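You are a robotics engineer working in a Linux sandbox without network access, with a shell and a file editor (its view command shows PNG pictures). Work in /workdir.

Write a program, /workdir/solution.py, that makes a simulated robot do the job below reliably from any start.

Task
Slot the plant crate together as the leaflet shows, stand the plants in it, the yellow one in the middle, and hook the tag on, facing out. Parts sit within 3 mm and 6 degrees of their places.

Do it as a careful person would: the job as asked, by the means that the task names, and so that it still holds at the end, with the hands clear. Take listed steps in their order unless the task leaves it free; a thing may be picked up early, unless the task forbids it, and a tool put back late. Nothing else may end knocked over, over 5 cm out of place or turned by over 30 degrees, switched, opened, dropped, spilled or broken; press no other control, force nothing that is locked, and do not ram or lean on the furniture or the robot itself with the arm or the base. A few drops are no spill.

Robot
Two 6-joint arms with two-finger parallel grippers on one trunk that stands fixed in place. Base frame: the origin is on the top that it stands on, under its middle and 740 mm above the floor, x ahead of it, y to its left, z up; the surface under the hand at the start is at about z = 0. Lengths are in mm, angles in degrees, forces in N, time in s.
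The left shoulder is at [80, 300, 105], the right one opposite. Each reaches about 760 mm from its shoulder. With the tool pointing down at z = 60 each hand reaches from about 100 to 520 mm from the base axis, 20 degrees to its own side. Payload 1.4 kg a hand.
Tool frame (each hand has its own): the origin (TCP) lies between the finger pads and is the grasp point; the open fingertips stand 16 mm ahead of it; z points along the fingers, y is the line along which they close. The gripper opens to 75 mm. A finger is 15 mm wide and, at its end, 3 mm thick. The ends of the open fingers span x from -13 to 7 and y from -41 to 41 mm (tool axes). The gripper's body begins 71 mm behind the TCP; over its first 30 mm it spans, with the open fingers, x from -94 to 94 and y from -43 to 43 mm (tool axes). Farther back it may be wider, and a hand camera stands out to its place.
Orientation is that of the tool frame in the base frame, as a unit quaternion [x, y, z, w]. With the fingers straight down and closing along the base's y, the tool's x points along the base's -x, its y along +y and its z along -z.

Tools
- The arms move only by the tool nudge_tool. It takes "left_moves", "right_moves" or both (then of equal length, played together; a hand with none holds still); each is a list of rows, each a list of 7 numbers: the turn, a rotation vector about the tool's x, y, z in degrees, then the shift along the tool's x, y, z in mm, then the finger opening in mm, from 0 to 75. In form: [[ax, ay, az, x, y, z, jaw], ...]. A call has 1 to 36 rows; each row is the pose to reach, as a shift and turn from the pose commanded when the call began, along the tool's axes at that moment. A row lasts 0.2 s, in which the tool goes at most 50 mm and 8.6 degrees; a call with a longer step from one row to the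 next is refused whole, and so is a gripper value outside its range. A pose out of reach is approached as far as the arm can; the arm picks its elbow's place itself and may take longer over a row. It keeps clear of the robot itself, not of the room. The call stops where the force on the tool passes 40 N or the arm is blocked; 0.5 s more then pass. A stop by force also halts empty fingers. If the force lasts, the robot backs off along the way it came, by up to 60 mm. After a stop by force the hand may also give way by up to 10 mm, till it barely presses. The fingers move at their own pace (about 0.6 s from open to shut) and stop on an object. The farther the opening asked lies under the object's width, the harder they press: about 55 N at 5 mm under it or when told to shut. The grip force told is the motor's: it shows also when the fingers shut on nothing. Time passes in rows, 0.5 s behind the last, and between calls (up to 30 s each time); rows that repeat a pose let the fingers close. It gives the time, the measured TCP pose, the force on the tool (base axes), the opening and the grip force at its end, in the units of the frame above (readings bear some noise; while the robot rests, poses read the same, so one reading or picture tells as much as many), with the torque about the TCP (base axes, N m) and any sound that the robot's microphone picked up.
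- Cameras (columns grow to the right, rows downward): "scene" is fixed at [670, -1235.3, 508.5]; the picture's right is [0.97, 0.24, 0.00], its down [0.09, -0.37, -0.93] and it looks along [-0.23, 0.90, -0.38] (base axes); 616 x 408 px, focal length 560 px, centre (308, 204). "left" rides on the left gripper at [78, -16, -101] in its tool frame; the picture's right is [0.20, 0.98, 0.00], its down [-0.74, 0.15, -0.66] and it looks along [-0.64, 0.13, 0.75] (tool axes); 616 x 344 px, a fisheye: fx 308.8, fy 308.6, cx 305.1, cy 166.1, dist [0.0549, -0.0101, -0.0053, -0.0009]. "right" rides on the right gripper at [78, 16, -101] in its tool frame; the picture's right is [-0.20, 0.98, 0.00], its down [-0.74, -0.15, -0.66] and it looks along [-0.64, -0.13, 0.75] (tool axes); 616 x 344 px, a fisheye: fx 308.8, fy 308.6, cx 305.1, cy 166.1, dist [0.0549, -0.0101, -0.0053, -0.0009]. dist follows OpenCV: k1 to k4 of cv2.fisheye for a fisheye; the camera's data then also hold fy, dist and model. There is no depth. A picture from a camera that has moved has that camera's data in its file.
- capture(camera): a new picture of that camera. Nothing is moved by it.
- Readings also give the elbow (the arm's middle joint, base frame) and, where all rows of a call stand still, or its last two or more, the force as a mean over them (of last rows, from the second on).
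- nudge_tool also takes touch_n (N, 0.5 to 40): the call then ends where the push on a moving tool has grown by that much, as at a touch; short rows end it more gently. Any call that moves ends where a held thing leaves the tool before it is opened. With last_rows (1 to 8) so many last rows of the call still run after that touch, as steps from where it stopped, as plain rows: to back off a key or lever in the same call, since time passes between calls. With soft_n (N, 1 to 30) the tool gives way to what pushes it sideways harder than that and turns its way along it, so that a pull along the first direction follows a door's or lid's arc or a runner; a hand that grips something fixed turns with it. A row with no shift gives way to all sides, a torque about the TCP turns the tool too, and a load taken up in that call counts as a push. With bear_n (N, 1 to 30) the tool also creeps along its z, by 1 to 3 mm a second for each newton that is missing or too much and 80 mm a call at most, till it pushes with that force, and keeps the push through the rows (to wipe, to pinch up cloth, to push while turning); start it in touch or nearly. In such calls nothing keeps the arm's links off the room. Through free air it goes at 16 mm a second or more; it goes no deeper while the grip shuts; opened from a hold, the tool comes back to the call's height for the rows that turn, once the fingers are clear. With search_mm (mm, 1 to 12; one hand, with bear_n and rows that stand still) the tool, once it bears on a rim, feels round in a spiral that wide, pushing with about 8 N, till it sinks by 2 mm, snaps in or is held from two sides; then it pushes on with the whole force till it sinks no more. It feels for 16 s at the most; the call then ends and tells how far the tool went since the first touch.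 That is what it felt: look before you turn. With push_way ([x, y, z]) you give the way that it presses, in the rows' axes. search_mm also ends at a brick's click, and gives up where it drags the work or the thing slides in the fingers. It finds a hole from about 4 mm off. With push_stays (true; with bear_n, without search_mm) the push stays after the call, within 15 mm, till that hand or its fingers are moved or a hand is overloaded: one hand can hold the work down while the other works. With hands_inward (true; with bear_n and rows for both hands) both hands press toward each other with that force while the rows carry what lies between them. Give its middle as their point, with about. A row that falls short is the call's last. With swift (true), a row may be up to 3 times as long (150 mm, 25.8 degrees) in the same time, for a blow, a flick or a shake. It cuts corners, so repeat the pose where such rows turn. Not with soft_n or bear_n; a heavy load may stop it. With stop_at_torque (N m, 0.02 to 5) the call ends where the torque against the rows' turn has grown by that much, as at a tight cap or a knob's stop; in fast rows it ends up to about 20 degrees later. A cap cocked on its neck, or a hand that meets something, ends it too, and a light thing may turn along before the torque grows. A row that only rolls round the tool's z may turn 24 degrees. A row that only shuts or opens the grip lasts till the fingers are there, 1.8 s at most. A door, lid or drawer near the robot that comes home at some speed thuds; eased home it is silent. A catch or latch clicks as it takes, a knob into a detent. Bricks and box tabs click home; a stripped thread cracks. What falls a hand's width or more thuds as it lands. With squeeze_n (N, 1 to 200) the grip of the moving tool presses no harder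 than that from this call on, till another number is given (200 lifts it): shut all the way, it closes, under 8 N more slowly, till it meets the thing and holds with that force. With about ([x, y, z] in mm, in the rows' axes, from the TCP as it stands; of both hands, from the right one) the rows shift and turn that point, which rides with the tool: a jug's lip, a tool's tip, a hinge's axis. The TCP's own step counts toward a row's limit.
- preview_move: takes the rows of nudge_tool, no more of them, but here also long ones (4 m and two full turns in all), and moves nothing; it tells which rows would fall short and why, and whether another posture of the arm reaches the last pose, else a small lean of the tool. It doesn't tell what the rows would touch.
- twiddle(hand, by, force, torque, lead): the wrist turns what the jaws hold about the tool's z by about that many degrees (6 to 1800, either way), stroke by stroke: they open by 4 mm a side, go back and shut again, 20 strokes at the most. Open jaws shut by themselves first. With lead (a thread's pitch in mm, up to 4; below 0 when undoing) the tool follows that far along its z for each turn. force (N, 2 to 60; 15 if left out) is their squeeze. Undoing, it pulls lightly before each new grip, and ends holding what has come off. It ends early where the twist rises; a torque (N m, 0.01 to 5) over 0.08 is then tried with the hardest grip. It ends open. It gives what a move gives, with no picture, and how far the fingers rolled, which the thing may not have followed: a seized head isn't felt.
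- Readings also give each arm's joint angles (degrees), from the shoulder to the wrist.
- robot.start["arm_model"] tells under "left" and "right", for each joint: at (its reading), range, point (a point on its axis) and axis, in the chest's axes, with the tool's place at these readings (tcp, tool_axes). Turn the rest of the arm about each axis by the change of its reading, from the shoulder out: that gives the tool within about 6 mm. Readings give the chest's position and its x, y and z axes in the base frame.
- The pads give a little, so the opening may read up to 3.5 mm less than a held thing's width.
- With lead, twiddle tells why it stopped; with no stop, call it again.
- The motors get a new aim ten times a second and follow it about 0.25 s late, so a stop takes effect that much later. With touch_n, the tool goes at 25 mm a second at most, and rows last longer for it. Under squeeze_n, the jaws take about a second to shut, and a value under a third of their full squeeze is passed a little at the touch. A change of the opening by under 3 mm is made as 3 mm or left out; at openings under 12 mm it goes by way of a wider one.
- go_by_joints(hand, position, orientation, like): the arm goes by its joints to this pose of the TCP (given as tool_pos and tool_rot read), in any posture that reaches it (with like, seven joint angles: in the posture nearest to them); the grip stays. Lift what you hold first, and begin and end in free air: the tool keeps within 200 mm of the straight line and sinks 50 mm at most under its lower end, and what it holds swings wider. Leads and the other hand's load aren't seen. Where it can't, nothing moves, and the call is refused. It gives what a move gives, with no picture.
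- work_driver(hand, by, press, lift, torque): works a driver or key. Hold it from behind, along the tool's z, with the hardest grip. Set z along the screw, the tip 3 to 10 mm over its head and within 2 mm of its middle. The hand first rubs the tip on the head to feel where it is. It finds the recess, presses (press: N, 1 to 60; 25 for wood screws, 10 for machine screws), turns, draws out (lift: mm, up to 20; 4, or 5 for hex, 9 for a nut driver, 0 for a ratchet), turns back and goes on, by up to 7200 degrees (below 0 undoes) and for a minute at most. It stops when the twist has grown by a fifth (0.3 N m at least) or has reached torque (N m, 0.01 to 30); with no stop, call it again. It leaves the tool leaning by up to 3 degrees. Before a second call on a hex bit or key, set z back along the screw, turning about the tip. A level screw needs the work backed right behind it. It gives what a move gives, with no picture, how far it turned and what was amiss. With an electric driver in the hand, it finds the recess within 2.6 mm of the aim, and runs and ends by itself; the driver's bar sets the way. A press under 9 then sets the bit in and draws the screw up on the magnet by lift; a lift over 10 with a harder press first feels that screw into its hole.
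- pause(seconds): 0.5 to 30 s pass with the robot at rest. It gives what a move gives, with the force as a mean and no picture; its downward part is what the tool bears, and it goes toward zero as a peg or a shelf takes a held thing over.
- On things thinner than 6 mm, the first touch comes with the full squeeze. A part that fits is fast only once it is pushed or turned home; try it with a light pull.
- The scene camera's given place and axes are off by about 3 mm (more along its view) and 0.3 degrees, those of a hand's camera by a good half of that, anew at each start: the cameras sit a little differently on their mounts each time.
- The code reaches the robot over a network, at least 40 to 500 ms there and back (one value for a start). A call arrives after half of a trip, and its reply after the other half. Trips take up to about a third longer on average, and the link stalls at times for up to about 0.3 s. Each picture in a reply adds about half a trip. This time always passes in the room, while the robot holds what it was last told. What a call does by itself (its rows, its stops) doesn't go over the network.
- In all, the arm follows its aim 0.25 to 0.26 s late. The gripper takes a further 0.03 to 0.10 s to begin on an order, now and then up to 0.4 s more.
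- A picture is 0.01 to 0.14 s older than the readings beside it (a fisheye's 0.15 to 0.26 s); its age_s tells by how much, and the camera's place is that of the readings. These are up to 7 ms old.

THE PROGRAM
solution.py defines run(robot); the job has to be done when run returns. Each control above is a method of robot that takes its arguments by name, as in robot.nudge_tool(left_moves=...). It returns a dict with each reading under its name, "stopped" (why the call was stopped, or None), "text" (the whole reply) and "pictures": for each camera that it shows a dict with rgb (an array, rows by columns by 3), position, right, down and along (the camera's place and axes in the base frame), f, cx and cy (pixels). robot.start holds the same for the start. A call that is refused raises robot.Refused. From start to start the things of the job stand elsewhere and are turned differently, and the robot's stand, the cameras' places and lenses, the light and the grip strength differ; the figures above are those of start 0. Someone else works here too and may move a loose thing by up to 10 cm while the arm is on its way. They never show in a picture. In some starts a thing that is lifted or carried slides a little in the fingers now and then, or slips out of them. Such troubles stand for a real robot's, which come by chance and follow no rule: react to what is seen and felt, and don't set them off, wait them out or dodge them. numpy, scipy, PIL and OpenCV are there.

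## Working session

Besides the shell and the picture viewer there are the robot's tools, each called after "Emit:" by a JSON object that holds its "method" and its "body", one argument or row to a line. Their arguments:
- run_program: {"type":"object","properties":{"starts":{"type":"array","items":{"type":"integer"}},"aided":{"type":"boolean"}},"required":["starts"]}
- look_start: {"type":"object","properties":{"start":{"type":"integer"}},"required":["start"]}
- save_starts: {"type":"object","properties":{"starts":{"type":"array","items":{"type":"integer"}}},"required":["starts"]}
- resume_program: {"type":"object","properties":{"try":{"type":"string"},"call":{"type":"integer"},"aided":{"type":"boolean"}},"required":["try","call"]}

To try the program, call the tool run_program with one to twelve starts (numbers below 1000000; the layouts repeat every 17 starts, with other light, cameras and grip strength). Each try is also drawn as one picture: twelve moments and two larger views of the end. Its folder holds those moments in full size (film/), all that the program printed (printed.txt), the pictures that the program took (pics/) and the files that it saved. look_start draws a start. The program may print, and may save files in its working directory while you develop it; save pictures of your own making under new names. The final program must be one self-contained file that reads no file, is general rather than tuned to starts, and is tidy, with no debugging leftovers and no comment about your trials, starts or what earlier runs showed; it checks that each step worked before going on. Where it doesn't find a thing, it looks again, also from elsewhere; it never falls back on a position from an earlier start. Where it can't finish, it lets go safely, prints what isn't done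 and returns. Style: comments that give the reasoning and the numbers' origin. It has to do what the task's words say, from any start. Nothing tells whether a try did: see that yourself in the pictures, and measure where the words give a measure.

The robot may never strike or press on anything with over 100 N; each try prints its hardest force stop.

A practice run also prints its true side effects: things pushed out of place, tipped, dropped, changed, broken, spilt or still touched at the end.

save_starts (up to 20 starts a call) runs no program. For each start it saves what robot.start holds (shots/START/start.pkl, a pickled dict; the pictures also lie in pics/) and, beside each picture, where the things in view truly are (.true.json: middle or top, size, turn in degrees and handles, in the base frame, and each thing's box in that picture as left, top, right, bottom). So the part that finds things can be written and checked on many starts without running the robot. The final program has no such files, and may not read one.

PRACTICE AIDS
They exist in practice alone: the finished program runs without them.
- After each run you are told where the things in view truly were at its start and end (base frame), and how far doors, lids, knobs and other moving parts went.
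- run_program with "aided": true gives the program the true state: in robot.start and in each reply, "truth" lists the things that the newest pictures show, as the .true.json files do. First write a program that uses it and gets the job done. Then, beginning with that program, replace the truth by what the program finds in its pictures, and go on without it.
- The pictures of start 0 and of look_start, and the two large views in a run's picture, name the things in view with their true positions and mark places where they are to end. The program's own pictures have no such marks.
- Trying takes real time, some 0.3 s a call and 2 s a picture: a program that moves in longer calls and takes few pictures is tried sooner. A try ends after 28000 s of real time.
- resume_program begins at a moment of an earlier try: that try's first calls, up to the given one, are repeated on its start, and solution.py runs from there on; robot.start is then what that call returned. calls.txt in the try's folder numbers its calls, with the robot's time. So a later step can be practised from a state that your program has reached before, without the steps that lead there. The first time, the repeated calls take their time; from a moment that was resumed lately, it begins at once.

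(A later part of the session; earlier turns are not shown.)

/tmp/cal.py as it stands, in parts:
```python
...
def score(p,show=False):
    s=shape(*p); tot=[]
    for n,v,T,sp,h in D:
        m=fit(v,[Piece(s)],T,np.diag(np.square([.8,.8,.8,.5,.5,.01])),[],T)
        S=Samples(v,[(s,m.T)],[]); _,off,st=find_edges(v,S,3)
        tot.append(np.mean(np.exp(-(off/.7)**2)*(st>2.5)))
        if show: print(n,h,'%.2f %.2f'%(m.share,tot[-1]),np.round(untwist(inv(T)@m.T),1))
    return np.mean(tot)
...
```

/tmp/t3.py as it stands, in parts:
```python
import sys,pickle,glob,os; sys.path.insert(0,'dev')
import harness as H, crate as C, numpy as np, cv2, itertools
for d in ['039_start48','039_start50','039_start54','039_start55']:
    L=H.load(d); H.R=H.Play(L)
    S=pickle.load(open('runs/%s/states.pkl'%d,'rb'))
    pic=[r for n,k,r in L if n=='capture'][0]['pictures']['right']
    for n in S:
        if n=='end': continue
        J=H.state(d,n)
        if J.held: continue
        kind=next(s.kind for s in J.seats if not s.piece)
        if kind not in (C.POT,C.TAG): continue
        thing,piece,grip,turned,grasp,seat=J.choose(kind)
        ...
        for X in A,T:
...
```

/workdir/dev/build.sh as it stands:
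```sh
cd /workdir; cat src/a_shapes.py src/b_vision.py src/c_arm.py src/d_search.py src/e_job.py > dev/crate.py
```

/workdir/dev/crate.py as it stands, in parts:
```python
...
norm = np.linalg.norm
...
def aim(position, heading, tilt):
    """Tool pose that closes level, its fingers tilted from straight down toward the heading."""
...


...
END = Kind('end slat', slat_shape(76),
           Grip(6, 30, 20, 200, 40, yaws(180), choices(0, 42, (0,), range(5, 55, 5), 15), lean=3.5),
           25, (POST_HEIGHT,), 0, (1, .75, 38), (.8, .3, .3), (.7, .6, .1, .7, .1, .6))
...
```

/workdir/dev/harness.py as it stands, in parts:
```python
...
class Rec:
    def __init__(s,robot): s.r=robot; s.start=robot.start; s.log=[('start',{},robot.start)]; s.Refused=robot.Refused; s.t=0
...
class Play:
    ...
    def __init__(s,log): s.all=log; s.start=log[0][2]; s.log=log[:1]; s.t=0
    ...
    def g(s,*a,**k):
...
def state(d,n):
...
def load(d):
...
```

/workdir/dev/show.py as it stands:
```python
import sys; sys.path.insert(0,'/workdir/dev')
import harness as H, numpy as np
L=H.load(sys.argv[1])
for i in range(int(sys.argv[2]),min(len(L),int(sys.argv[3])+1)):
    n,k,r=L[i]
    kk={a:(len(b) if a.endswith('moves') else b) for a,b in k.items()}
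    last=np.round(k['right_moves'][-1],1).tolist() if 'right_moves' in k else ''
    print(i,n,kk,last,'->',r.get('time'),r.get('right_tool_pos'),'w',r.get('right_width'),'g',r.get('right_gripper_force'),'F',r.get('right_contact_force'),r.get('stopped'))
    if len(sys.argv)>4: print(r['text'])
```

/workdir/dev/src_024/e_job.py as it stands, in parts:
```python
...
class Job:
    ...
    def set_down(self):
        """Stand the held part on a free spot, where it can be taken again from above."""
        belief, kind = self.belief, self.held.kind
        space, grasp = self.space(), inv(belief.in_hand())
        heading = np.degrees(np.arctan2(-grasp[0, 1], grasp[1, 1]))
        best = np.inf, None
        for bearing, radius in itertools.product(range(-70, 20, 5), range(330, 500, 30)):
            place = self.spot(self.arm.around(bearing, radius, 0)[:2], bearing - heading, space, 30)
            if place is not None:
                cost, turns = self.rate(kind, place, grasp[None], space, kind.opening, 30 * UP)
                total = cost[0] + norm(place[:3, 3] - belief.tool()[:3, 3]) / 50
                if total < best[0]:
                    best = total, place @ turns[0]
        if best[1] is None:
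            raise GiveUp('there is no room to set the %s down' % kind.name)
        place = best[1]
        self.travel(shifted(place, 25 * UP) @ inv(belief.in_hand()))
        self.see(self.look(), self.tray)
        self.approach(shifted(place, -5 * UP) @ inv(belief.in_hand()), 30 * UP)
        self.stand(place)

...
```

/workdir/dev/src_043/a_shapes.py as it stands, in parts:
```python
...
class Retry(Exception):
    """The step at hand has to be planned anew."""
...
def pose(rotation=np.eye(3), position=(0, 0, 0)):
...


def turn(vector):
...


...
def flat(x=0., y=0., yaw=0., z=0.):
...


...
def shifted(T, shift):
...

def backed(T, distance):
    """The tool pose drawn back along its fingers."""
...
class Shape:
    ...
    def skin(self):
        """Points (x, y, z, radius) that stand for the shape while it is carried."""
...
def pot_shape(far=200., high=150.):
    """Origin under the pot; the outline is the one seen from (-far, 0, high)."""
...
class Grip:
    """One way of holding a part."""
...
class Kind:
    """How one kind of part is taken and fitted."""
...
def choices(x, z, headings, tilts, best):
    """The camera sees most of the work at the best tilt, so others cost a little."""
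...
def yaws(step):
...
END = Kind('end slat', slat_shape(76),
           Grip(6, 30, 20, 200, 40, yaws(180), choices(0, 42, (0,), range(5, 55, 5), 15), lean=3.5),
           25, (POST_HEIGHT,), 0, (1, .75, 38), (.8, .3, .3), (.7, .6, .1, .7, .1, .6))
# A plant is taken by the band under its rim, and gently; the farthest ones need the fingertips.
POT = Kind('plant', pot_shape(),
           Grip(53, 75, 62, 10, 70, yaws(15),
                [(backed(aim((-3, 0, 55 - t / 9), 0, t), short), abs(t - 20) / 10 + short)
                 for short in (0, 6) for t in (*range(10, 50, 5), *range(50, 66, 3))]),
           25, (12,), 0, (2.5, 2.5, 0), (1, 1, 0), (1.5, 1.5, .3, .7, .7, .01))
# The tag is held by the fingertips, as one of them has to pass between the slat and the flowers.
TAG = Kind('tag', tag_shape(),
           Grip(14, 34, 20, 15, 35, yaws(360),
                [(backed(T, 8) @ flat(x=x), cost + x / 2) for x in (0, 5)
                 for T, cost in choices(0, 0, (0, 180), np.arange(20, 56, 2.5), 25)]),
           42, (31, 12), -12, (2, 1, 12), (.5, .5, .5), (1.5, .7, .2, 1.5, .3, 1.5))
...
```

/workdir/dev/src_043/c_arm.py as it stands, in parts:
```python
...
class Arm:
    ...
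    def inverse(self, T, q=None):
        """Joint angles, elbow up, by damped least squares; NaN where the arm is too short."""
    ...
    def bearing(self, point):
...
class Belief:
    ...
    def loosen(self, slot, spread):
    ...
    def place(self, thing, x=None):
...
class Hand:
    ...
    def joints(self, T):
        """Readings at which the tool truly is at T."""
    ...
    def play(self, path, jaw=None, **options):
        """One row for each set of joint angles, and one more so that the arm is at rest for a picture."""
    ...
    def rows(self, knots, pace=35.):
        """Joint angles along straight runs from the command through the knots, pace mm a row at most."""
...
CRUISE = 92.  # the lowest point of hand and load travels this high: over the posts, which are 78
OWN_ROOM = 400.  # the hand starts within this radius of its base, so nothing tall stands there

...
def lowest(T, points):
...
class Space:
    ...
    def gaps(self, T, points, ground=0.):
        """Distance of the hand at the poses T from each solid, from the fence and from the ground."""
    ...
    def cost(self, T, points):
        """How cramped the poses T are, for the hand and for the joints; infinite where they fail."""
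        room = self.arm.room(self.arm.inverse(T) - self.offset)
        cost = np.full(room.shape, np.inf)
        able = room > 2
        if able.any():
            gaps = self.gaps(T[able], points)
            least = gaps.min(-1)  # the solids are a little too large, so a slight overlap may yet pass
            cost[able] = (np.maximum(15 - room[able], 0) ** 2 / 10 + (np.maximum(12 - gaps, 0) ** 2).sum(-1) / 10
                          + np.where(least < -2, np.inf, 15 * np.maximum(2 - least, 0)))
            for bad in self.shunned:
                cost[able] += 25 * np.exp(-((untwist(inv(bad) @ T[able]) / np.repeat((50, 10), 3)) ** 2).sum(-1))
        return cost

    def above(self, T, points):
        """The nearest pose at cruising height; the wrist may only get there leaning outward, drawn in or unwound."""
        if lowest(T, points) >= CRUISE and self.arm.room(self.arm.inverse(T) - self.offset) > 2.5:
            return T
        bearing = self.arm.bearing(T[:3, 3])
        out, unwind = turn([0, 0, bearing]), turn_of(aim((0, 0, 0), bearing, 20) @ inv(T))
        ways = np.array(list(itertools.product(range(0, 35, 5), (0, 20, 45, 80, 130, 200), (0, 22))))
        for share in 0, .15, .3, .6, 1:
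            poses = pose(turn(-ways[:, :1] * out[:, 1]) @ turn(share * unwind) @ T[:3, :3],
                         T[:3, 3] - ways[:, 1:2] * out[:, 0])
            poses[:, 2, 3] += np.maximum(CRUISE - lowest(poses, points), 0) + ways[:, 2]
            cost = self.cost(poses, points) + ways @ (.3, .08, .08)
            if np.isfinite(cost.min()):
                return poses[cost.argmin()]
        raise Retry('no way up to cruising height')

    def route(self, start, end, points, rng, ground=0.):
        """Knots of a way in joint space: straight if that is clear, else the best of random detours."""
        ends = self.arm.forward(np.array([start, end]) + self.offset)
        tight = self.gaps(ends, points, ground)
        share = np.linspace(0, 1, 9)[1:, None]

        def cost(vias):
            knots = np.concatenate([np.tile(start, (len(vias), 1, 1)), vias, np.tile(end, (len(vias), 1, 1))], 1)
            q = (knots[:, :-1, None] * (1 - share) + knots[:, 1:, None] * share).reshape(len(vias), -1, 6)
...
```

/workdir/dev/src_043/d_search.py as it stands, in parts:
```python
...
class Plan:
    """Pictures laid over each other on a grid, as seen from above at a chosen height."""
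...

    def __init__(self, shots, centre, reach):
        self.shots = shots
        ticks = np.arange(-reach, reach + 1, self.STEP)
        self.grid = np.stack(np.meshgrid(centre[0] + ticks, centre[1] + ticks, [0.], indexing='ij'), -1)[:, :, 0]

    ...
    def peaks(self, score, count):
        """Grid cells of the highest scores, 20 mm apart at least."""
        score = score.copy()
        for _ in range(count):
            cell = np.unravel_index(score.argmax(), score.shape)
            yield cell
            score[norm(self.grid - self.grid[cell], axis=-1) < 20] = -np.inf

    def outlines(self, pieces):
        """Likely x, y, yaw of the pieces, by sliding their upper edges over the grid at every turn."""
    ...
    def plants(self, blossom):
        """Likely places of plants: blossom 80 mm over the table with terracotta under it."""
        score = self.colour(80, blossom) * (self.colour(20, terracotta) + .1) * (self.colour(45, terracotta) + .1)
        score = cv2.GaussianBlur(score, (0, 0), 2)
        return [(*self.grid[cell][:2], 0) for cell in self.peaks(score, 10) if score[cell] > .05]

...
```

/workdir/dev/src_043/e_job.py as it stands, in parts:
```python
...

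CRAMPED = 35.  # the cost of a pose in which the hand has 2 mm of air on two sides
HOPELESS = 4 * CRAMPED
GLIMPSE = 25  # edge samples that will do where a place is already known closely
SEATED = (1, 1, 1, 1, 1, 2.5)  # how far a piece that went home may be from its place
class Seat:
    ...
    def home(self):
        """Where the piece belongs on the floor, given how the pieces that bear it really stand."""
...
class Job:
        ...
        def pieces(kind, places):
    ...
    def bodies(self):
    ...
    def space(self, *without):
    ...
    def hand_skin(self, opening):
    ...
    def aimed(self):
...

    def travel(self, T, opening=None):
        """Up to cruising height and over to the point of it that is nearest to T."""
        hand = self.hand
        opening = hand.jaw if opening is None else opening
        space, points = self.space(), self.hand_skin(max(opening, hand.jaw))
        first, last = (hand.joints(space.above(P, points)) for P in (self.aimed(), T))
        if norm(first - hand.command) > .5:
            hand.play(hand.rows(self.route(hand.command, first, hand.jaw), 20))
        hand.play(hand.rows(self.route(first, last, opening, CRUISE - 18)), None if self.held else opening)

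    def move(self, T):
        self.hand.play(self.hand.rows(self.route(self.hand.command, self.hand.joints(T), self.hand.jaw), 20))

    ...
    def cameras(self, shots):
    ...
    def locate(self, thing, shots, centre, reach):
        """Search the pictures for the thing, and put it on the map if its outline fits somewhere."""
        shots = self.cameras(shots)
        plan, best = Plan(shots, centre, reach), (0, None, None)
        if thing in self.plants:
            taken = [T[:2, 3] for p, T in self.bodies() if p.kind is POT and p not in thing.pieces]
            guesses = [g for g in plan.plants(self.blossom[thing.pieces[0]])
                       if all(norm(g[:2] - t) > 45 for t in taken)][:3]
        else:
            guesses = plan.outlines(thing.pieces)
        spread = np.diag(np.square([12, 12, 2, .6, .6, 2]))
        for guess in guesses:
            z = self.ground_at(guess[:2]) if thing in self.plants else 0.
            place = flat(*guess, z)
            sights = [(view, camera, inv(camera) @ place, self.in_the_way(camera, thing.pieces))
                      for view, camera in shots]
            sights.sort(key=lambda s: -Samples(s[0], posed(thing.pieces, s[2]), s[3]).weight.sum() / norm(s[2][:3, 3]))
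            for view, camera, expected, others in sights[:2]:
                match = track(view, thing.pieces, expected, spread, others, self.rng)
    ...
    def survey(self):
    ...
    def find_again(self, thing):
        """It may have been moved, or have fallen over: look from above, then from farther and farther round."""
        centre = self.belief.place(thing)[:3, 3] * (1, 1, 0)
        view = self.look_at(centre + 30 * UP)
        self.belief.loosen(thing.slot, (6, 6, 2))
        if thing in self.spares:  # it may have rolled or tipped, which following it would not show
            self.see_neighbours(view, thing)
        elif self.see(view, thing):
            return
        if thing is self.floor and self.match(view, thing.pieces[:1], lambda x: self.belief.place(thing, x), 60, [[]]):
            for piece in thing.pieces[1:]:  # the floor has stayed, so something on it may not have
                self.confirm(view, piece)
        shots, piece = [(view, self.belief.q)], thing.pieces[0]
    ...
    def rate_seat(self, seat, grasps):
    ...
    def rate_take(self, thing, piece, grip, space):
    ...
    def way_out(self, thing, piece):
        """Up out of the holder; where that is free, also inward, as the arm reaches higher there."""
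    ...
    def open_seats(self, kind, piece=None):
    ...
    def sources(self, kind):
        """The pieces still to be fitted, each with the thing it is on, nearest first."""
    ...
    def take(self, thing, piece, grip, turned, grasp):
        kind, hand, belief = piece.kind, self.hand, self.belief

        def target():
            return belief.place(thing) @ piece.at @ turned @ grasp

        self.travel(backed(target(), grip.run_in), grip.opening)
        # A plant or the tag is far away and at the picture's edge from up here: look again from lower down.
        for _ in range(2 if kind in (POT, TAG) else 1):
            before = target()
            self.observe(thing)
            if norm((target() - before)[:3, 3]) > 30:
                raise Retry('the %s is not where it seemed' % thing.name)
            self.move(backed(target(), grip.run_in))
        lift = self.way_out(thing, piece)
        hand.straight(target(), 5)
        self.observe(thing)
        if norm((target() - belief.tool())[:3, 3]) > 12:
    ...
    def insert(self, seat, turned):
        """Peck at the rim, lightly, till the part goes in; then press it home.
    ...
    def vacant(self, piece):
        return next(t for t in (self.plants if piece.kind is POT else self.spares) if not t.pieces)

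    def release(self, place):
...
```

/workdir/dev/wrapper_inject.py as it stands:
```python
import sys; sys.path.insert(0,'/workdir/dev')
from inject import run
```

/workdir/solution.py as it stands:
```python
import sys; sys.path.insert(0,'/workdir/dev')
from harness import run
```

```bash
cd /workdir; cat > /tmp/t7.py <<'E'
import sys,pickle; sys.path.insert(0,'dev')
import harness as H, crate as C, numpy as np
d='043_start57'
L=H.load(d); H.R=H.Play(L); print(list(pickle.load(open('runs/%s/states.pkl'%d,'rb'))))
S=list(pickle.load(open('runs/%s/states.pkl'%d,'rb')))
for n in S[-5],S[-3]:
    J=H.state(d,n); g=C.END.grip
    for t,p in J.sources(C.END):
        print('take',p.at[:2,3],J.rate_take(t,p,g,J.space(p))[0])
    for s in J.open_seats(C.END): print('put',s.at[:2,3],J.rate_seat(s,g.grasps))if 0 else print('put',s.at[:2,3],J.rate_seat(s,g.grasps)[0])
s=J.open_seats(C.END)[0]; sp=J.space()
P=J.belief.place(J.floor)@s.home()
for y in g.turns:
  for T in P@y@g.grasps:
    print(J.arm.inverse(T)-sp.offset, J.arm.inverse(C.backed(T,40))-sp.offset, J.arm.inverse(C.shifted(T,81*C.UP))-sp.offset, sp.gaps(T,C.skin(20)).min().round())
E
python3 /tmp/t7.py
```

```text
[40, 50, 67, 77, 94, 104, 123, 133, 150, 160, 179, 190, 207, 218, 235, 246, 'end']
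take [ 58.4 -20.1] [ 1.   0.5  0.   0.5  1.   1.5  2.4 13.8  inf  inf]
take [-58.2 -20.2] [ 1.   0.5  0.   0.5  1.   1.5  2.  11.3  inf  inf]
put [114.5   0. ] [inf inf inf inf inf inf inf inf 8.7 9.4]
put [-114.5    0. ] [4.6 1.5 0.1 0.  0.  0.  0.  0.7 3.1 6.5]
take [-58.2 -20.2] [1.  0.5 0.  0.5 1.  1.5 2.  2.5 3.  3.5]
put [114.5   0. ] [ inf  inf  inf  inf  inf  inf  inf  inf 10.1 10.5]
[  6.4  57.   33.9  88.3  85.5 -71.2] [nan nan nan nan nan nan] [nan nan nan nan nan nan] 7.0
[  4.7  53.2  40.7  83.6  80.8 -72.6] [nan nan nan nan nan nan] [nan nan nan nan nan nan] 9.0
[  3.1  50.2  46.1  79.8  76.  -73.9] [  1.9  53.3  31.2  91.8  75.9 -75.1] [nan nan nan nan nan nan] 11.0
[  1.4  47.8  50.6  76.5  71.1 -75.2] [ -0.2  49.3  39.1  87.   70.9 -76.9] [nan nan nan nan nan nan] 14.0
[ -0.4  45.8  54.5  73.6  66.1 -76.5] [ -2.4  46.5  44.9  83.4  65.9 -78.6] [nan nan nan nan nan nan] 16.0
[ -2.1  44.3  58.   70.9  61.1 -77.7] [ -4.5  44.5  49.6  80.4  60.8 -80.4] [nan nan nan nan nan nan] 15.0
[ -3.8  43.1  61.1  68.5  56.  -78.8] [ -6.6  43.1  53.5  77.9  55.7 -82.2] [ -3.8  49.8  30.2  92.7  56.  -78.8] 12.0
[ -5.5  42.2  63.9  66.2  50.9 -80. ] [ -8.7  42.2  56.9  75.9  50.5 -84.1] [ -5.5  46.7  37.5  88.3  50.9 -80. ] 10.0
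[ -7.1  41.7  66.4  64.2  45.8 -81.2] [-10.7  41.8  59.7  74.3  45.4 -86.1] [ -7.1  44.5  42.9  84.8  45.8 -81.2] 7.0
[ -8.7  41.5  68.6  62.3  40.7 -82.3] [-12.6  41.9  62.   73.1  40.3 -88.2] [ -8.7  43.   47.5  82.   40.7 -82.3] 6.0
[ -0.3  49.9  47.2  85.4  94.9 102.2] [  0.2  55.6  27.1  99.8  94.9 102.6] [nan nan nan nan nan nan] 6.0
[  1.5  52.7  41.6  89.9  99.7 104.1] [nan nan nan nan nan nan] [nan nan nan nan nan nan] 9.0
[  3.2  56.5  34.4  95.3 104.3 106.2] [nan nan nan nan nan nan] [nan nan nan nan nan nan] 11.0
[  4.9  63.1  21.8 103.6 108.8 108.5] [nan nan nan nan nan nan] [nan nan nan nan nan nan] 11.0
[nan nan nan nan nan nan] [nan nan nan nan nan nan] [nan nan nan nan nan nan] 3.0
[nan nan nan nan nan nan] [nan nan nan nan nan nan] [nan nan nan nan nan nan] -5.0
[nan nan nan nan nan nan] [nan nan nan nan nan nan] [nan nan nan nan nan nan] -11.0
[nan nan nan nan nan nan] [nan nan nan nan nan nan] [nan nan nan nan nan nan] -17.0
[nan nan nan nan nan nan] [nan nan nan nan nan nan] [nan nan nan nan nan nan] -22.0
[nan nan nan nan nan nan] [nan nan nan nan nan nan] [nan nan nan nan nan nan] -26.0
```

```bash
cd /workdir; cat > /tmp/t8.py <<'E'
import sys,pickle; sys.path.insert(0,'dev')
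import harness as H, crate as C, numpy as np
d='043_start61'
L=H.load(d); H.R=H.Play(L); J=H.state(d,'end')
t=J.plants[1]; p=t.pieces[0]; P=J.belief.place(t)@p.at; b=J.arm.bearing(P[:3,3]); print(P[:3,3], b, C.norm(P[:2,3]-J.arm.base[:2]),J.belief.offset)
sp=J.space(p)
for short in 0,6,10:
  for t_ in 56,59,62,65,68,71:
   for dz in 0,4:
    T=C.flat(*P[:2,3],0,P[2,3])@C.flat(yaw=b)@C.backed(C.aim((-3,0,55-t_/9+dz),0,t_),short)
    q=J.arm.inverse(T)-sp.offset; g=sp.gaps(T,C.skin(75)); ql=J.arm.inverse(C.shifted(T,J.way_out(t,p)))-sp.offset
    if not np.isnan(q[0]): print(short,t_,dz,'elbow %.0f lifted %.0f'%(q[2],ql[2]),'gap %.1f'%g.min(),g.argmin(),'ground %.1f'%g[-1], 'TCP',T[:3,3])
E
python3 /tmp/t8.py
```

```text
[ 762.7 -490.4    8. ] -15.151269846206572 727.9096955919706 [-0.2  0.2 -0.4 -2.4 -0.7  0.1]
0 65 0 elbow 25 lifted 35 gap -8.2 30 ground -0.2 TCP [ 759.8 -489.6   55.8]
0 65 4 elbow 23 lifted 34 gap -4.2 30 ground 3.8 TCP [ 759.8 -489.6   59.8]
0 68 0 elbow 38 lifted 45 gap -15.8 30 ground -7.8 TCP [ 759.8 -489.6   55.4]
0 68 4 elbow 37 lifted 44 gap -11.8 30 ground -3.8 TCP [ 759.8 -489.6   59.4]
0 71 0 elbow 46 lifted 51 gap -23.3 30 ground -15.3 TCP [ 759.8 -489.6   55.1]
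0 71 4 elbow 45 lifted 51 gap -19.3 30 ground -11.3 TCP [ 759.8 -489.6   59.1]
6 65 0 elbow 33 lifted 40 gap -5.7 30 ground 2.3 TCP [ 754.6 -488.1   58.3]
6 65 4 elbow 32 lifted 39 gap -1.7 30 ground 6.3 TCP [ 754.6 -488.1   62.3]
6 68 0 elbow 43 lifted 49 gap -13.6 30 ground -5.6 TCP [ 754.4 -488.1   57.7]
6 68 4 elbow 42 lifted 48 gap -9.6 30 ground -1.6 TCP [ 754.4 -488.1   61.7]
6 71 0 elbow 50 lifted 55 gap -21.4 30 ground -13.4 TCP [ 754.3 -488.1   57.1]
6 71 4 elbow 49 lifted 54 gap -17.4 30 ground -9.4 TCP [ 754.3 -488.1   61.1]
10 62 0 elbow 18 lifted 32 gap 4.2 30 ground 12.2 TCP [ 751.3 -487.3   60.8]
10 65 0 elbow 37 lifted 43 gap -4.0 30 ground 4.0 TCP [ 751.1 -487.2   60. ]
10 65 4 elbow 36 lifted 42 gap 0.0 30 ground 8.0 TCP [ 751.1 -487.2   64. ]
10 68 0 elbow 46 lifted 51 gap -12.1 30 ground -4.1 TCP [ 750.9 -487.1   59.2]
10 68 4 elbow 45 lifted 50 gap -8.1 30 ground -0.1 TCP [ 750.9 -487.1   63.2]
10 71 0 elbow 52 lifted 57 gap -20.0 30 ground -12.0 TCP [ 750.7 -487.1   58.4]
10 71 4 elbow 52 lifted 56 gap -16.0 30 ground -8.0 TCP [ 750.7 -487.1   62.4]
```

```bash
cd /workdir; cat > /tmp/e1.py <<'E'
import sys; sys.path.insert(0,'dev'); from ed import *
# far plants
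sub('a_shapes','''# A plant is taken by the band under its rim, and gently; the farthest ones need the fingertips.
POT = Kind('plant', pot_shape(),
           Grip(53, 75, 62, 10, 70, yaws(15),
                [(backed(aim((-3, 0, 55 - t / 9), 0, t), short), abs(t - 20) / 10 + short)
                 for short in (0, 6) for t in (*range(10, 50, 5), *range(50, 66, 3))]),
''','''# A plant is taken by the band under its rim, and gently.  The farthest ones need the fingertips,
# and so flat a hand that it has to stay high to clear the board.
POT = Kind('plant', pot_shape(),
           Grip(53, 75, 62, 10, 70, yaws(15),
                [(backed(aim((-3, 0, 55 - t / 9 + high), 0, t), short), abs(t - 20) / 10 + short + 4 * high)
                 for t in (*range(10, 50, 5), *range(50, 66, 3))
                 for short, high in ((0, 0), (6, 0), (10, 0), (6, 4), (10, 4))[:2 if t < 59 else 5]]),
''')
sub('a_shapes',"choices(0, 42, (0,), range(5, 55, 5), 15), lean=3.5)","choices(0, 42, (0,), range(5, 65, 5), 15), lean=3.5)")
# no cliff at the joint limits
cut('c_arm','        able = room > 2\n','            for bad in self.shunned','''        able = room > 0
        if able.any():
            room, gaps = room[able], self.gaps(T[able], points)
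            # The solids are a little too large, so a slight overlap may yet pass.  The cost rises steeply
            # before a pose fails, so that the one chosen still works when the map has shifted a little.
            least = gaps.min(-1)
            cost[able] = (np.maximum(15 - room, 0) ** 2 / 10 + (np.maximum(12 - gaps, 0) ** 2).sum(-1) / 10
                          + 25 * np.maximum(4 - room, 0) + np.where(least < -3, np.inf, 15 * np.maximum(2 - least, 0)))
''')
cut('c_arm','        for share in 0, .15, .3, .6, 1:','    def route(self, start','''        best = np.inf, None
        for share in 0, .15, .3, .6, 1:
            poses = pose(turn(-ways[:, :1] * out[:, 1]) @ turn(share * unwind) @ T[:3, :3],
                         T[:3, 3] - ways[:, 1:2] * out[:, 0])
            poses[:, 2, 3] += np.maximum(CRUISE - lowest(poses, points), 0) + ways[:, 2]
            cost = self.cost(poses, points) + ways @ (.3, .08, .08)
            if cost.min() < best[0]:
                best = cost.min(), poses[cost.argmin()]
            if best[0] < 2 * CRAMPED:
                break
        if best[1] is None:
            raise Retry('no way up to cruising height')
        return best[1]

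''')
sub('c_arm','''OWN_ROOM = 400.''','''CRAMPED = 35.  # the cost of a pose in which the hand has 2 mm of air on two sides
HOPELESS = 4 * CRAMPED
OWN_ROOM = 400.''')
sub('e_job','''CRAMPED = 35.  # the cost of a pose in which the hand has 2 mm of air on two sides
HOPELESS = 4 * CRAMPED
''','')
# two things cannot be in one place
sub('d_search','''    def __init__(self, shots, centre, reach):
        self.shots = shots
''','''    def __init__(self, shots, centre, reach, taken=()):
        """Nothing is sought in the circles (point, radius) that are taken."""
        self.shots, self.taken = shots, taken
''')
sub('d_search','''        score = score.copy()
        for _ in range(count):''','''        score = score.copy()
        for point, radius in self.taken:
            score[norm((self.grid - point)[..., :2], axis=-1) < radius] = -np.inf
        for _ in range(count):''')
sub('d_search','for cell in self.peaks(score, 10) if score[cell] > .05]','for cell in self.peaks(score, 3) if score[cell] > .05]')
cut('e_job','''        shots = self.cameras(shots)
        plan, best = Plan(shots, centre, reach), (0, None, None)''','''        spread = np.diag(np.square([12, 12, 2, .6, .6, 2]))''','''        shots, best = self.cameras(shots), (0, None, None)
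        # The pots are all alike, and so are the two boards: the places of the others are left out.
        if thing in self.plants:
            taken = [(T[:3, 3], 45) for p, T in self.bodies() if p.kind is POT and p not in thing.pieces]
            guesses = Plan(shots, centre, reach, taken).plants(self.blossom[thing.pieces[0]])
        else:
            taken = [(T[:3, 3], 150) for p, T in self.bodies() if not p.kind and p not in thing.pieces]
            guesses = Plan(shots, centre, reach, taken).outlines(thing.pieces)
''')
E
python3 /tmp/e1.py; sh dev/build.sh; cat > dev/surveycheck.py <<'E'
# replay the survey of runs with the present code, against the truth
import sys,pickle,re,time; sys.path.insert(0,'/workdir/dev')
import harness as H, crate as C, numpy as np
_t=C.track; log=[]
def track(v,p,e,s,o,r):
    m=_t(v,p,e,s,o,r); log.append(m); return m
C.track=track
_l=C.Job.locate
def locate(s,t,*a):
    log.clear(); r=_l(s,t,*a); sh=sorted([(round(float(m.share),2),int(m.seen)) for m in log if m.seen>t.ample])[::-1]
    out.append('%s %s %s'%(t.name[:6],s.belief.x[t.slot][:2 if t in s.plants else 3].round(),sh[:1] if r else ('NO',sh[:2]))); return r
C.Job.locate=locate
for D in sys.argv[1:]:
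    L=H.load(D); H.R=R=H.Play(L); J=C.Job(R); out=[]
    try: J.survey()
    except AssertionError: out.append('wants more')
    print(D,' '.join(out),flush=True)
E
python3 dev/surveycheck.py 043_start64 043_start57 043_start58 043_start59 & python3 dev/surveycheck.py 043_start60 043_start61 043_start62 043_start63; wait
```

```text
043_start60 timber [211. -68. -51.] [(0.96, 1001)] crate  [ 403. -281.  -36.] [(0.96, 348)] plant  [ 649. -480.  -29.] [(0.72, 159)] pink p [ 591. -457.] [(0.67, 84)] yellow [ 692. -498.] [(0.72, 45)] other  [ 706. -392.] [(0.67, 104)]
043_start64 timber [243. -19. -45.] [(0.99, 875)] crate  [ 396. -234.  -45.] [(0.95, 351)] plant  [ 628. -431.  -60.] [(0.83, 299)] pink p [ 584. -386.] [(0.88, 86)] yellow [ 661. -478.] [(0.74, 81)] other  [ 688. -375.] [(0.77, 87)]
043_start57 timber [213. -56. -42.] [(0.97, 779)] crate  [ 417. -243.  -17.] [(0.98, 323)] plant  [ 652. -508.  -19.] [(0.87, 229)] pink p [ 591. -499.] [(0.88, 104)] yellow [ 703. -529.] [(0.81, 58)] other  [ 670. -417.] [(0.84, 104)]
043_start61 timber [231. -74. -52.] [(0.97, 955)] crate  [ 423. -323.  -48.] [(0.97, 378)] plant  [ 677. -495.  -45.] [(0.95, 212)] pink p [ 627. -457.] [(0.92, 105)] yellow [ 726. -532.] [(0.89, 96)] other  [ 729. -425.] [(0.83, 104)]
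043_start58 timber [245. -78. -44.] [(0.97, 1032)] crate  [ 471. -267.  -54.] [(0.96, 394)] plant  [ 681. -475.  -33.] [(0.88, 224)] pink p [ 617. -447.] [(0.9, 84)] yellow [ 718. -494.] [(0.75, 58)] other  [ 708. -394.] [(0.86, 106)]
043_start62 timber [239. -81. -49.] [(0.98, 852)] crate  [ 376. -346.  -55.] [(0.98, 324)] plant  [ 665. -491.  -56.] [(0.97, 238)] pink p [ 618. -445.] [(0.84, 84)] yellow [ 695. -533.] [(0.82, 67)] other  [ 720. -427.] [(0.83, 104)]
043_start59 timber [219. -63. -37.] [(0.95, 727)] crate  [ 399. -329.  -50.] [(0.96, 357)] plant  [ 649. -502.  -56.] [(0.96, 218)] pink p [ 609. -458.] [(0.89, 104)] yellow [ 693. -548.] [(0.88, 101)] other  [ 717. -444.] [(0.84, 104)]
043_start63 timber [223. -71. -52.] [(0.93, 940)] crate  [ 389. -325.  -62.] [(0.93, 362)] plant  [ 666. -484.  -39.] [(0.83, 195)] pink p [ 612. -452.] [(0.87, 84)] yellow [ 713. -509.] [(0.82, 67)] other  [ 708. -404.] [(0.86, 104)]
```

```bash
cd /workdir; sed -i 's/^for d in .*/C.CRUISE=105.\nfor d in ["043_start58","043_start59"]:/' /tmp/t3.py; python3 /tmp/t3.py
```

```text
043_start58 296 plant tilt 35 [(121, 111, True), (116, 117, True)]
043_start58 327 plant tilt 53 [(131, 72, True), (103, 117, True)]
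043_start58 351 plant tilt 20 [(122, 114, True), (119, 114, True)]
043_start58 382 plant tilt 59 [(146, 12, True), (98, 108, True)]
043_start58 406 plant tilt 20 [(124, 114, True), (124, 114, True)]
043_start58 437 tag tilt 45 [(120, 77, True), (75, 124, False)]
043_start59 301 plant tilt 30 [(121, 110, True), (120, 112, True)]
043_start59 332 plant tilt 53 [(131, 72, True), (103, 117, True)]
043_start59 356 plant tilt 20 [(122, 114, True), (119, 114, True)]
043_start59 389 plant tilt 56 [(139, 50, True), (99, 110, True)]
043_start59 423 tag tilt 35 [(121, 83, True), (80, 109, False)]
```

```bash
cd /workdir; cat > /tmp/e1.py <<'E'
import sys; sys.path.insert(0,'dev'); from ed import *
sub('c_arm','''    def above(self, T, points):
        """The nearest pose at cruising height; the wrist may only get there leaning outward, drawn in or unwound."""
        if lowest(T, points) >= CRUISE and''','''    def above(self, T, points, height):
        """The nearest pose at that height; the wrist may only get there leaning outward, drawn in or unwound."""
        if lowest(T, points) >= height and''')
sub('c_arm','np.maximum(CRUISE - lowest(poses, points), 0) + ways[:, 2]','np.maximum(height - lowest(poses, points), 0) + ways[:, 2]')
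sub('c_arm','''CRAMPED = 35.''','''OVER_PLANTS = 106.  # and this high among the plants, which stand 99 high on their board
CRAMPED = 35.''')
cut('e_job','    def travel(self','    def move(self','''    def travel(self, T, opening=None, height=CRUISE):
        """Up to cruising height and over to the point of it that is nearest to T."""
        hand = self.hand
        opening = hand.jaw if opening is None else opening
        space, points = self.space(), self.hand_skin(max(opening, hand.jaw))
        first, last = (hand.joints(space.above(P, points, height)) for P in (self.aimed(), T))
        if norm(first - hand.command) > .5:
            hand.play(hand.rows(self.route(hand.command, first, hand.jaw), 20))
        hand.play(hand.rows(self.route(first, last, opening, height - 18)), None if self.held else opening)

''')
cut('e_job','        self.travel(backed(target(), grip.run_in), grip.opening)','            before = target()','''        # A plant or the tag is far out and at the picture's edge from up here, so it is looked at once more lower down.
        far = kind in (POT, TAG)
        self.travel(backed(target(), grip.run_in + 25 * far), grip.opening, OVER_PLANTS if far else CRUISE)
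        for _ in range(1 + far):
''')
sub('e_job','self.belief.loosen(thing.slot, (6, 6, 2))','self.belief.loosen(thing.slot, (20, 20, 0) if thing in self.plants else (6, 6, 2))')
E
python3 /tmp/e1.py; sh dev/build.sh; cp dev/wrapper_inject.py solution.py; echo '{"try":"043_start61","call":"end","parts":2}' > dev/inject.json; tail -1 runs/043_start61/calls.txt
```

```text
407 784.1 s nudge_tool
```

Emit:
{"method": "resume_program", "body": {
  "try": "043_start61",
  "call": 407
}}

```text
start 61: the program ran to its end; ended at 986 s after 108 calls; force stops 0; side effects: none; picture: runs/044_start61/film.png
truly, at the start (base frame, mm): crate floor middle [416.0, -321.0, 10.0], turned -48.0 degrees; grooved corner post middle [87.0, -78.0, 44.0], turned -51.0 degrees; grooved corner post middle [119.0, -119.0, 44.0], turned 39.0 degrees; grooved corner post middle [152.0, -160.0, 44.0], turned 39.0 degrees; grooved corner post middle [184.0, -200.0, 44.0], turned -51.0 degrees; long slat middle [315.0, 4.0, 33.0], turned -51.0 degrees; long slat middle [268.0, -33.0, 33.0], turned -51.0 degrees; end slat middle [170.0, -38.0, 33.0], turned -51.0 degrees; end slat middle [242.0, -129.0, 33.0], turned -51.0 degrees; pink dwarf dianthus middle [619.0, -459.0, 54.0], turned 44.0 degrees; yellow dwarf dianthus middle [717.0, -531.0, 54.0], turned 114.0 degrees; pink dwarf dianthus middle [726.0, -425.0, 54.0], turned -176.0 degrees; chalk tag middle [596.0, -564.0, 34.0], turned -46.0 degrees; crate timber board middle [221.0, -71.0, 10.0], turned -51.0 degrees; plant crate leaflet middle [616.0, -27.0, 133.0], turned -48.0 degrees; crate plant board middle [668.0, -495.0, 24.0], turned -46.0 degrees
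truly, at the end (base frame, mm): crate floor middle [416.0, -321.0, 10.0], turned -48.0 degrees; grooved corner post middle [525.0, -374.0, 44.0], turned 132.0 degrees; grooved corner post middle [458.0, -434.0, 44.0], turned 42.0 degrees; grooved corner post middle [374.0, -208.0, 44.0], turned -137.0 degrees; grooved corner post middle [308.0, -268.0, 44.0], turned -47.0 degrees; long slat middle [382.0, -352.0, 45.0], turned 132.0 degrees; long slat middle [452.0, -289.0, 45.0], turned 132.0 degrees; end slat middle [493.0, -406.0, 45.0], turned -138.0 degrees; end slat middle [339.0, -237.0, 45.0], turned 42.0 degrees; pink dwarf dianthus middle [372.0, -274.0, 54.0], turned 117.0 degrees; yellow dwarf dianthus middle [416.0, -321.0, 54.0], turned -164.0 degrees; pink dwarf dianthus middle [460.0, -371.0, 54.0], turned -149.0 degrees; chalk tag middle [381.0, -350.0, 56.0], turned -48.0 degrees; crate timber board middle [220.0, -72.0, 10.0], turned -52.0 degrees; plant crate leaflet middle [616.0, -27.0, 133.0], turned -48.0 degrees; crate plant board middle [668.0, -495.0, 24.0], turned -46.0 degrees
Trying again: the hand is not at the plant
all done
```

```bash
cd /workdir; grep -v blooms runs/044_start61/detail.txt | cut -c1-170 | head -32; python3 dev/show.py 044_start61 3 26 | grep nudge | cut -c1-200
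```

```text
[2]   see yellow plant n121 0.94 d0 [ 762.7 -490.3    0. ] off [-0.2  0.2 -0.3 -2.5 -0.6  0.2] 
[2]   see plant board n203 0.96 d1 [ 680.5 -495.8  -46.1] off [-0.3  0.1 -0.3 -2.4 -0.7  0.1] 
[2] TAKE plant yellow plant [0. 0.] heading -15 tilt 62 t 787.0 cpu 2
[4]   see yellow plant n22 0.81 d0 [ 762.7 -490.2    0. ] off [-0.3  0.1 -0.3 -2.4 -0.7  0.1] FAIL None
[6]   see yellow plant n91 0.94 d1 [ 762.6 -490.2    0. ] off [-0.3  0.6 -0.7 -2.3 -0.7  0.1] 
[9]   see yellow plant n81 0.85 d3 [ 761.4 -489.9    0. ] off [-0.3  0.4 -0.2 -3.4 -0.7  0.1] 
[9] SAY Trying again: the hand is not at the plant
[14]   see yellow plant n126 0.87 d1 [ 761.2 -489.9    0. ] off [-0.3  0.   0.2 -2.8 -0.7  0.1] 
[14]   see plant board n188 0.93 d2 [ 679.5 -495.5  -46.1] off [-0.3 -0.2  0.3 -2.7 -0.8  0.1] 
[14] TAKE plant yellow plant [0. 0.] heading -15 tilt 62 t 807.9 cpu 6
[16]   see yellow plant n25 0.83 d1 [ 761.6 -490.     0. ] off [-0.3  0.   0.2 -2.7 -1.   0.1] 
[18]   see yellow plant n93 0.94 d1 [ 761.6 -489.9    0. ] off [-0.3  0.2  0.1 -2.7 -0.8  0.2] 
[21]   see yellow plant n116 0.93 d1 [ 761.7 -489.8   -0. ] off [-0.3  0.1 -0.  -2.2 -0.8  0.2] 
[28]   held n90 0.73 d1 [-7.9 -0.2 -1.9  0.3 -1.4 -0.1] mount [ 1.9 -1.8 -3.5] w 50.7 
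[28]  miss [ 7.9 -0.4  2.4  0.   1.3 -0.1] w 50.7
[31]   held n91 0.83 d5 [-6.5 -0.   3.6 -0.6 -0.4  0.3] mount [ 1.9 -1.8 -3.5] w 50.7 
[31]   see crate floor n495 0.84 d0 [ 427.8 -320.9  -47.8] off [-0.3  0.  -0.5 -2.2 -0.7 -0.1] 
[31] STAGE
[33]   held n94 0.81 d0 [-7.  -0.1  4.  -0.4 -0.4  0.2] mount [ 1.9 -1.7 -3.5] w 50.7 
[33]   see plant board n185 0.91 d1 [ 679.7 -495.6  -45.9] off [-0.3 -0.3  0.1 -2.3 -0.9  0. ] 
[40]   see pink plant n98 0.91 d0 [ 363.1 -442.1   -0. ] off [-0.3 -0.2  0.  -2.6 -1.1  0.1] 
[40]   see plant board n82 0.91 d0 [ 679.8 -495.5  -45.9] off [-0.3 -0.2  0.  -2.6 -1.1  0.1] FAIL None
[40] TAKE plant pink plant [0. 0.] heading -85 tilt 20 t 861.5 cpu 15
[42]   see pink plant n114 0.95 d0 [ 363.2 -442.1   -0. ] off [-0.3 -0.3 -0.  -2.5 -1.2 -0. ] 
[44]   see pink plant n114 0.96 d1 [ 363.1 -442.6   -0. ] off [-0.3 -0.2 -0.  -2.5 -1.3  0. ] 
[47]   see pink plant n118 0.91 d1 [ 362.8 -443.2    0. ] off [-0.2 -0.1 -0.  -2.5 -1.2  0.1] 
[52]   held n100 0.90 d1 [-0.2 -0.1  1.7 -0.   0.4  0. ] mount [ 1.9 -1.7 -3.7] w 51.1 
[52]  miss [-0.5  0.3 -0.3 -0.1 -0.1  0.1] w 51.1
[55]   held n60 0.75 d0 [-0.2 -0.2  1.8 -0.   0.7  0.1] mount [ 1.9 -1.7 -3.7] w 51.1 
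[55]   see crate floor n486 0.83 d1 [ 427.5 -320.6  -47.8] off [-0.2 -0.1 -0.4 -2.2 -0.7 -0.1] 
[55] INSERT plant [0. 0.] turn 30
[57]   held n101 0.85 d0 [-0.2 -0.2  1.8 -0.1  0.7  0.1] mount [ 1.9 -1.7 -3.7] w 51.1 
3 nudge_tool {'right_moves': 5} [-0.1, -27.0, 0.2, -75.9, -0.5, 55.8, 75.0] -> 790.1 [665.2, -463.8, 142.0] w 75.1 g 0.0 F [5.0, -1.9, 0.2] None
5 nudge_tool {'right_moves': 7} [0.0, 0.0, -0.0, 41.3, 0.7, 49.9, 75.0] -> 793.2 [685.2, -468.5, 92.1] w 75.1 g 0.0 F [-0.4, -0.8, 1.6] None
7 nudge_tool {'right_moves': 2} [-0.0, -0.1, -0.0, -1.2, 0.1, -2.0, 75.0] -> 794.6 [685.3, -468.3, 92.1] w 75.1 g 0.0 F [-2.0, -0.1, 0.3] None
8 nudge_tool {'right_moves': 23} [0.0, -0.0, -0.0, -4.2, 0.8, 70.8, 75.0] -> 799.9 [748.7, -486.1, 77.5] w 75.1 g 0.0 F [-0.3, -0.1, 1.7] None
10 nudge_tool {'right_moves': 4} [0.0, -2.7, -0.2, -21.9, -1.7, -8.1, 75.0] -> 802.1 [748.4, -485.9, 78.3] w 75.1 g 0.0 F [-4.0, 1.3, 1.7] None
11 nudge_tool {'right_moves': 7} [-0.0, 0.0, 0.0, 2.9, -0.5, -45.1, 75.0] -> 804.2 [707.6, -476.8, 90.7] w 75.1 g 0.0 F [2.1, 0.0, -0.8] None
12 nudge_tool {'right_moves': 4} [0.0, -0.0, 0.0, -39.6, -0.5, -21.0, 75.0] -> 805.8 [709.1, -476.1, 132.9] w 75.1 g 0.1 F [-0.8, -0.5, -1.1] None
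13 nudge_tool {'right_moves': 7} [-0.0, 30.4, 0.0, 56.3, 2.3, -134.9, 75.0] -> 807.9 [570.8, -436.3, 148.1] w 75.1 g 0.0 F [-10.3, 2.7, -5.6] None
15 nudge_tool {'right_moves': 5} [-0.0, -27.5, 0.2, -79.7, -1.2, 58.7, 75.0] -> 811.7 [663.1, -463.0, 143.2] w 75.1 g 0.1 F [4.0, -1.2, 1.3] None
17 nudge_tool {'right_moves': 6} [0.2, -0.1, -0.0, 40.0, -0.3, 49.1, 75.0] -> 814.7 [683.1, -469.8, 92.8] w 75.1 g 0.0 F [-2.6, 0.5, 0.2] None
19 nudge_tool {'right_moves': 2} [-0.2, 0.0, -0.1, 0.2, 0.7, -0.6, 75.0] -> 816.1 [683.0, -469.7, 92.9] w 75.1 g 0.1 F [0.7, -0.5, 1.3] None
20 nudge_tool {'right_moves': 23} [0.0, -0.0, -0.0, -3.2, 1.0, 69.9, 75.0] -> 821.4 [744.1, -485.7, 62.8] w 75.1 g 0.3 F [1.7, -0.6, 0.4] None
22 nudge_tool {'right_moves': 3} [-0.1, -0.4, 0.0, -1.2, 0.4, 0.7, 75.0] -> 823.0 [743.5, -484.9, 47.4] w 75.1 g 0.0 F [0.0, -0.9, -0.6] None
23 nudge_tool {'right_moves': 3, 'squeeze_n': 10} [-0.0, -0.0, 0.0, -0.0, 0.0, 0.0, 0.0] -> 825.9 [743.6, -484.8, 51.2] w 50.7 g 9.6 F [-5.4, 1.4, -0.2] None
24 nudge_tool {'right_moves': 3} [-0.0, -0.0, 0.0, -0.0, 0.0, 0.0, 0.0] -> 827.2 [742.9, -484.1, 47.0] w 50.7 g 9.6 F [3.8, -1.4, -2.1] None
25 nudge_tool {'right_moves': 5} [-0.0, -0.0, 0.0, -15.5, -0.3, -23.0, 0.0] -> 828.8 [732.1, -481.7, 65.5] w 50.7 g 9.7 F [-13.3, 3.8, -4.0] None
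```

```bash
cd /workdir; cat > /tmp/e1.py <<'E'
import sys; sys.path.insert(0,'dev'); from ed import *
sub('e_job','''        return next(t for t in (self.plants if piece.kind is POT else self.spares) if not t.pieces)
''','''        """The thing that stands for the piece on the map while it is on its own."""
        if piece.kind is POT:
            return self.plants[list(self.blossom).index(piece)]
        return next(thing for thing in self.spares if not thing.pieces)
''')
E
python3 /tmp/e1.py; sh dev/build.sh; ls shots | head -30 | tr '\n' ' '; ls shots/0 shots/0/pics; python3 - <<'E'
import json,glob
f=glob.glob('/workdir/shots/0/pics/*scene*true.json')[0]; print(open(f).read()[:700])
E
```

```text
0 1 10 11 12 13 14 15 16 2 3 4 5 6 7 8 9 shots/0:
pics
start.pkl

shots/0/pics:
000_left.json
000_left.png
000_left.true.json
000_right.json
000_right.png
000_right.true.json
000_scene.json
000_scene.png
000_scene.true.json
{"time_s": 0.0, "things": [{"name": "crate floor", "centre": [467.0, -282.0, 10.0], "size": [252.0, 118.0, 20.0], "yaw": -39.0, "tilt": 0, "foot_top_z": [0.0, 20.0], "box": [268, 219, 397, 291]}, {"name": "grooved corner post", "centre": [91.0, -97.0, 44.0], "size": [24.0, 24.0, 69.0], "yaw": -41.0, "tilt": 0, "foot_top_z": [9.0, 78.0], "box": [183, 170, 197, 197]}, {"name": "grooved corner post", "centre": [130.0, -131.0, 44.0], "size": [24.0, 24.0, 69.0], "yaw": 49.0, "tilt": 0, "foot_top_z": [9.0, 78.0], "box": [192, 176, 206, 204]}, {"name": "grooved corner post", "centre": [169.0, -165.0, 44.0], "size": [24.0, 24.0, 69.0], "yaw": 49.0, "tilt": 0, "foot_top_z": [9.0, 78.0], "box": [202, 
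```

```bash
cd /workdir; cat > dev/layouts.py <<'E'
import json,glob,numpy as np
def layouts():
    out=[]
    for s in range(17):
        th={}
        for f in sorted(glob.glob('/workdir/shots/%d/pics/*true.json'%s),key=lambda f:'scene' not in f):
            d={}
            for t in json.load(open(f))['things']: d.setdefault(t['name'],[]).append(t)
            for k,v in d.items():
                if len(v)>len(th.get(k,[])): th[k]=v
        g=lambda n,i=0:np.array([*th[n][i]['centre'][:2],th[n][i]['yaw']])
        tag=g('chalk tag'); a=np.radians(tag[2]); tray=tag+np.array([-100*np.sin(a),100*np.cos(a),0])
        out.append(dict(floor=g('crate floor'),rack=g('crate timber board'),tray=tray,pots=[g('pink dwarf dianthus',0),g('yellow dwarf dianthus'),g('pink dwarf dianthus',1)],leaf=g('plant crate leaflet')))
    return out
if __name__=='__main__':
    for i,l in enumerate(layouts()): print(i,l['floor'],l['rack'],l['tray'].round(),l['leaf'],[int(np.hypot(p[0]-80,p[1]+300)) for p in l['pots']])
E
python3 dev/layouts.py
```

```text
0 [ 467. -282.  -39.] [222. -65. -41.] [ 651. -511.  -46.] [563.   4. -45.] [551, 667, 645]
1 [ 445. -216.  -47.] [246. -19. -44.] [ 672. -419.  -27.] [654.  17. -45.] [542, 664, 623]
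2 [ 374. -328.  -28.] [228. -55. -51.] [ 663. -485.  -32.] [666. -63. -46.] [551, 672, 630]
3 [ 451. -292.  -34.] [230. -71. -48.] [ 649. -504.  -41.] [677. -95. -40.] [543, 662, 632]
4 [ 465. -197.  -43.] [240. -20. -44.] [ 656. -418.  -34.] [548.  84. -49.] [529, 647, 619]
5 [ 409. -272.  -59.] [218. -46. -45.] [ 653. -491.  -58.] [655. -54. -43.] [552, 657, 658]
6 [ 422. -243.  -17.] [212. -52. -42.] [ 654. -514.  -19.] [643. -57. -48.] [553, 672, 607]
7 [ 465. -273.  -54.] [241. -81. -44.] [ 676. -481.  -34.] [585. -13. -50.] [562, 682, 644]
8 [ 401. -331.  -51.] [221. -62. -37.] [ 649. -507.  -57.] [654. -73. -44.] [551, 659, 654]
9 [ 405. -281.  -36.] [217. -69. -51.] [ 667. -479.  -29.] [670. -59. -46.] [554, 675, 630]
10 [ 416. -321.  -48.] [221. -71. -51.] [ 668. -495.  -46.] [616. -27. -48.] [561, 677, 657]
11 [ 375. -339.  -54.] [234. -75. -48.] [ 664. -480.  -55.] [594.  -8. -49.] [558, 665, 664]
12 [ 384. -322.  -62.] [216. -69. -51.] [ 661. -481.  -38.] [584. -16. -44.] [549, 668, 637]
13 [ 407. -230.  -45.] [252. -14. -45.] [ 639. -429.  -60.] [558.  86. -38.] [526, 622, 635]
14 [ 438. -296.  -62.] [228. -82. -45.] [ 652. -519.  -48.] [651. -47. -43.] [554, 671, 649]
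15 [ 418. -333.  -47.] [233. -61. -54.] [ 679. -477.  -53.] [663. -58. -43.] [571, 679, 674]
16 [ 407. -301.  -45.] [241. -82. -41.] [ 640. -483.  -33.] [626. -21. -47.] [529, 651, 610]
```

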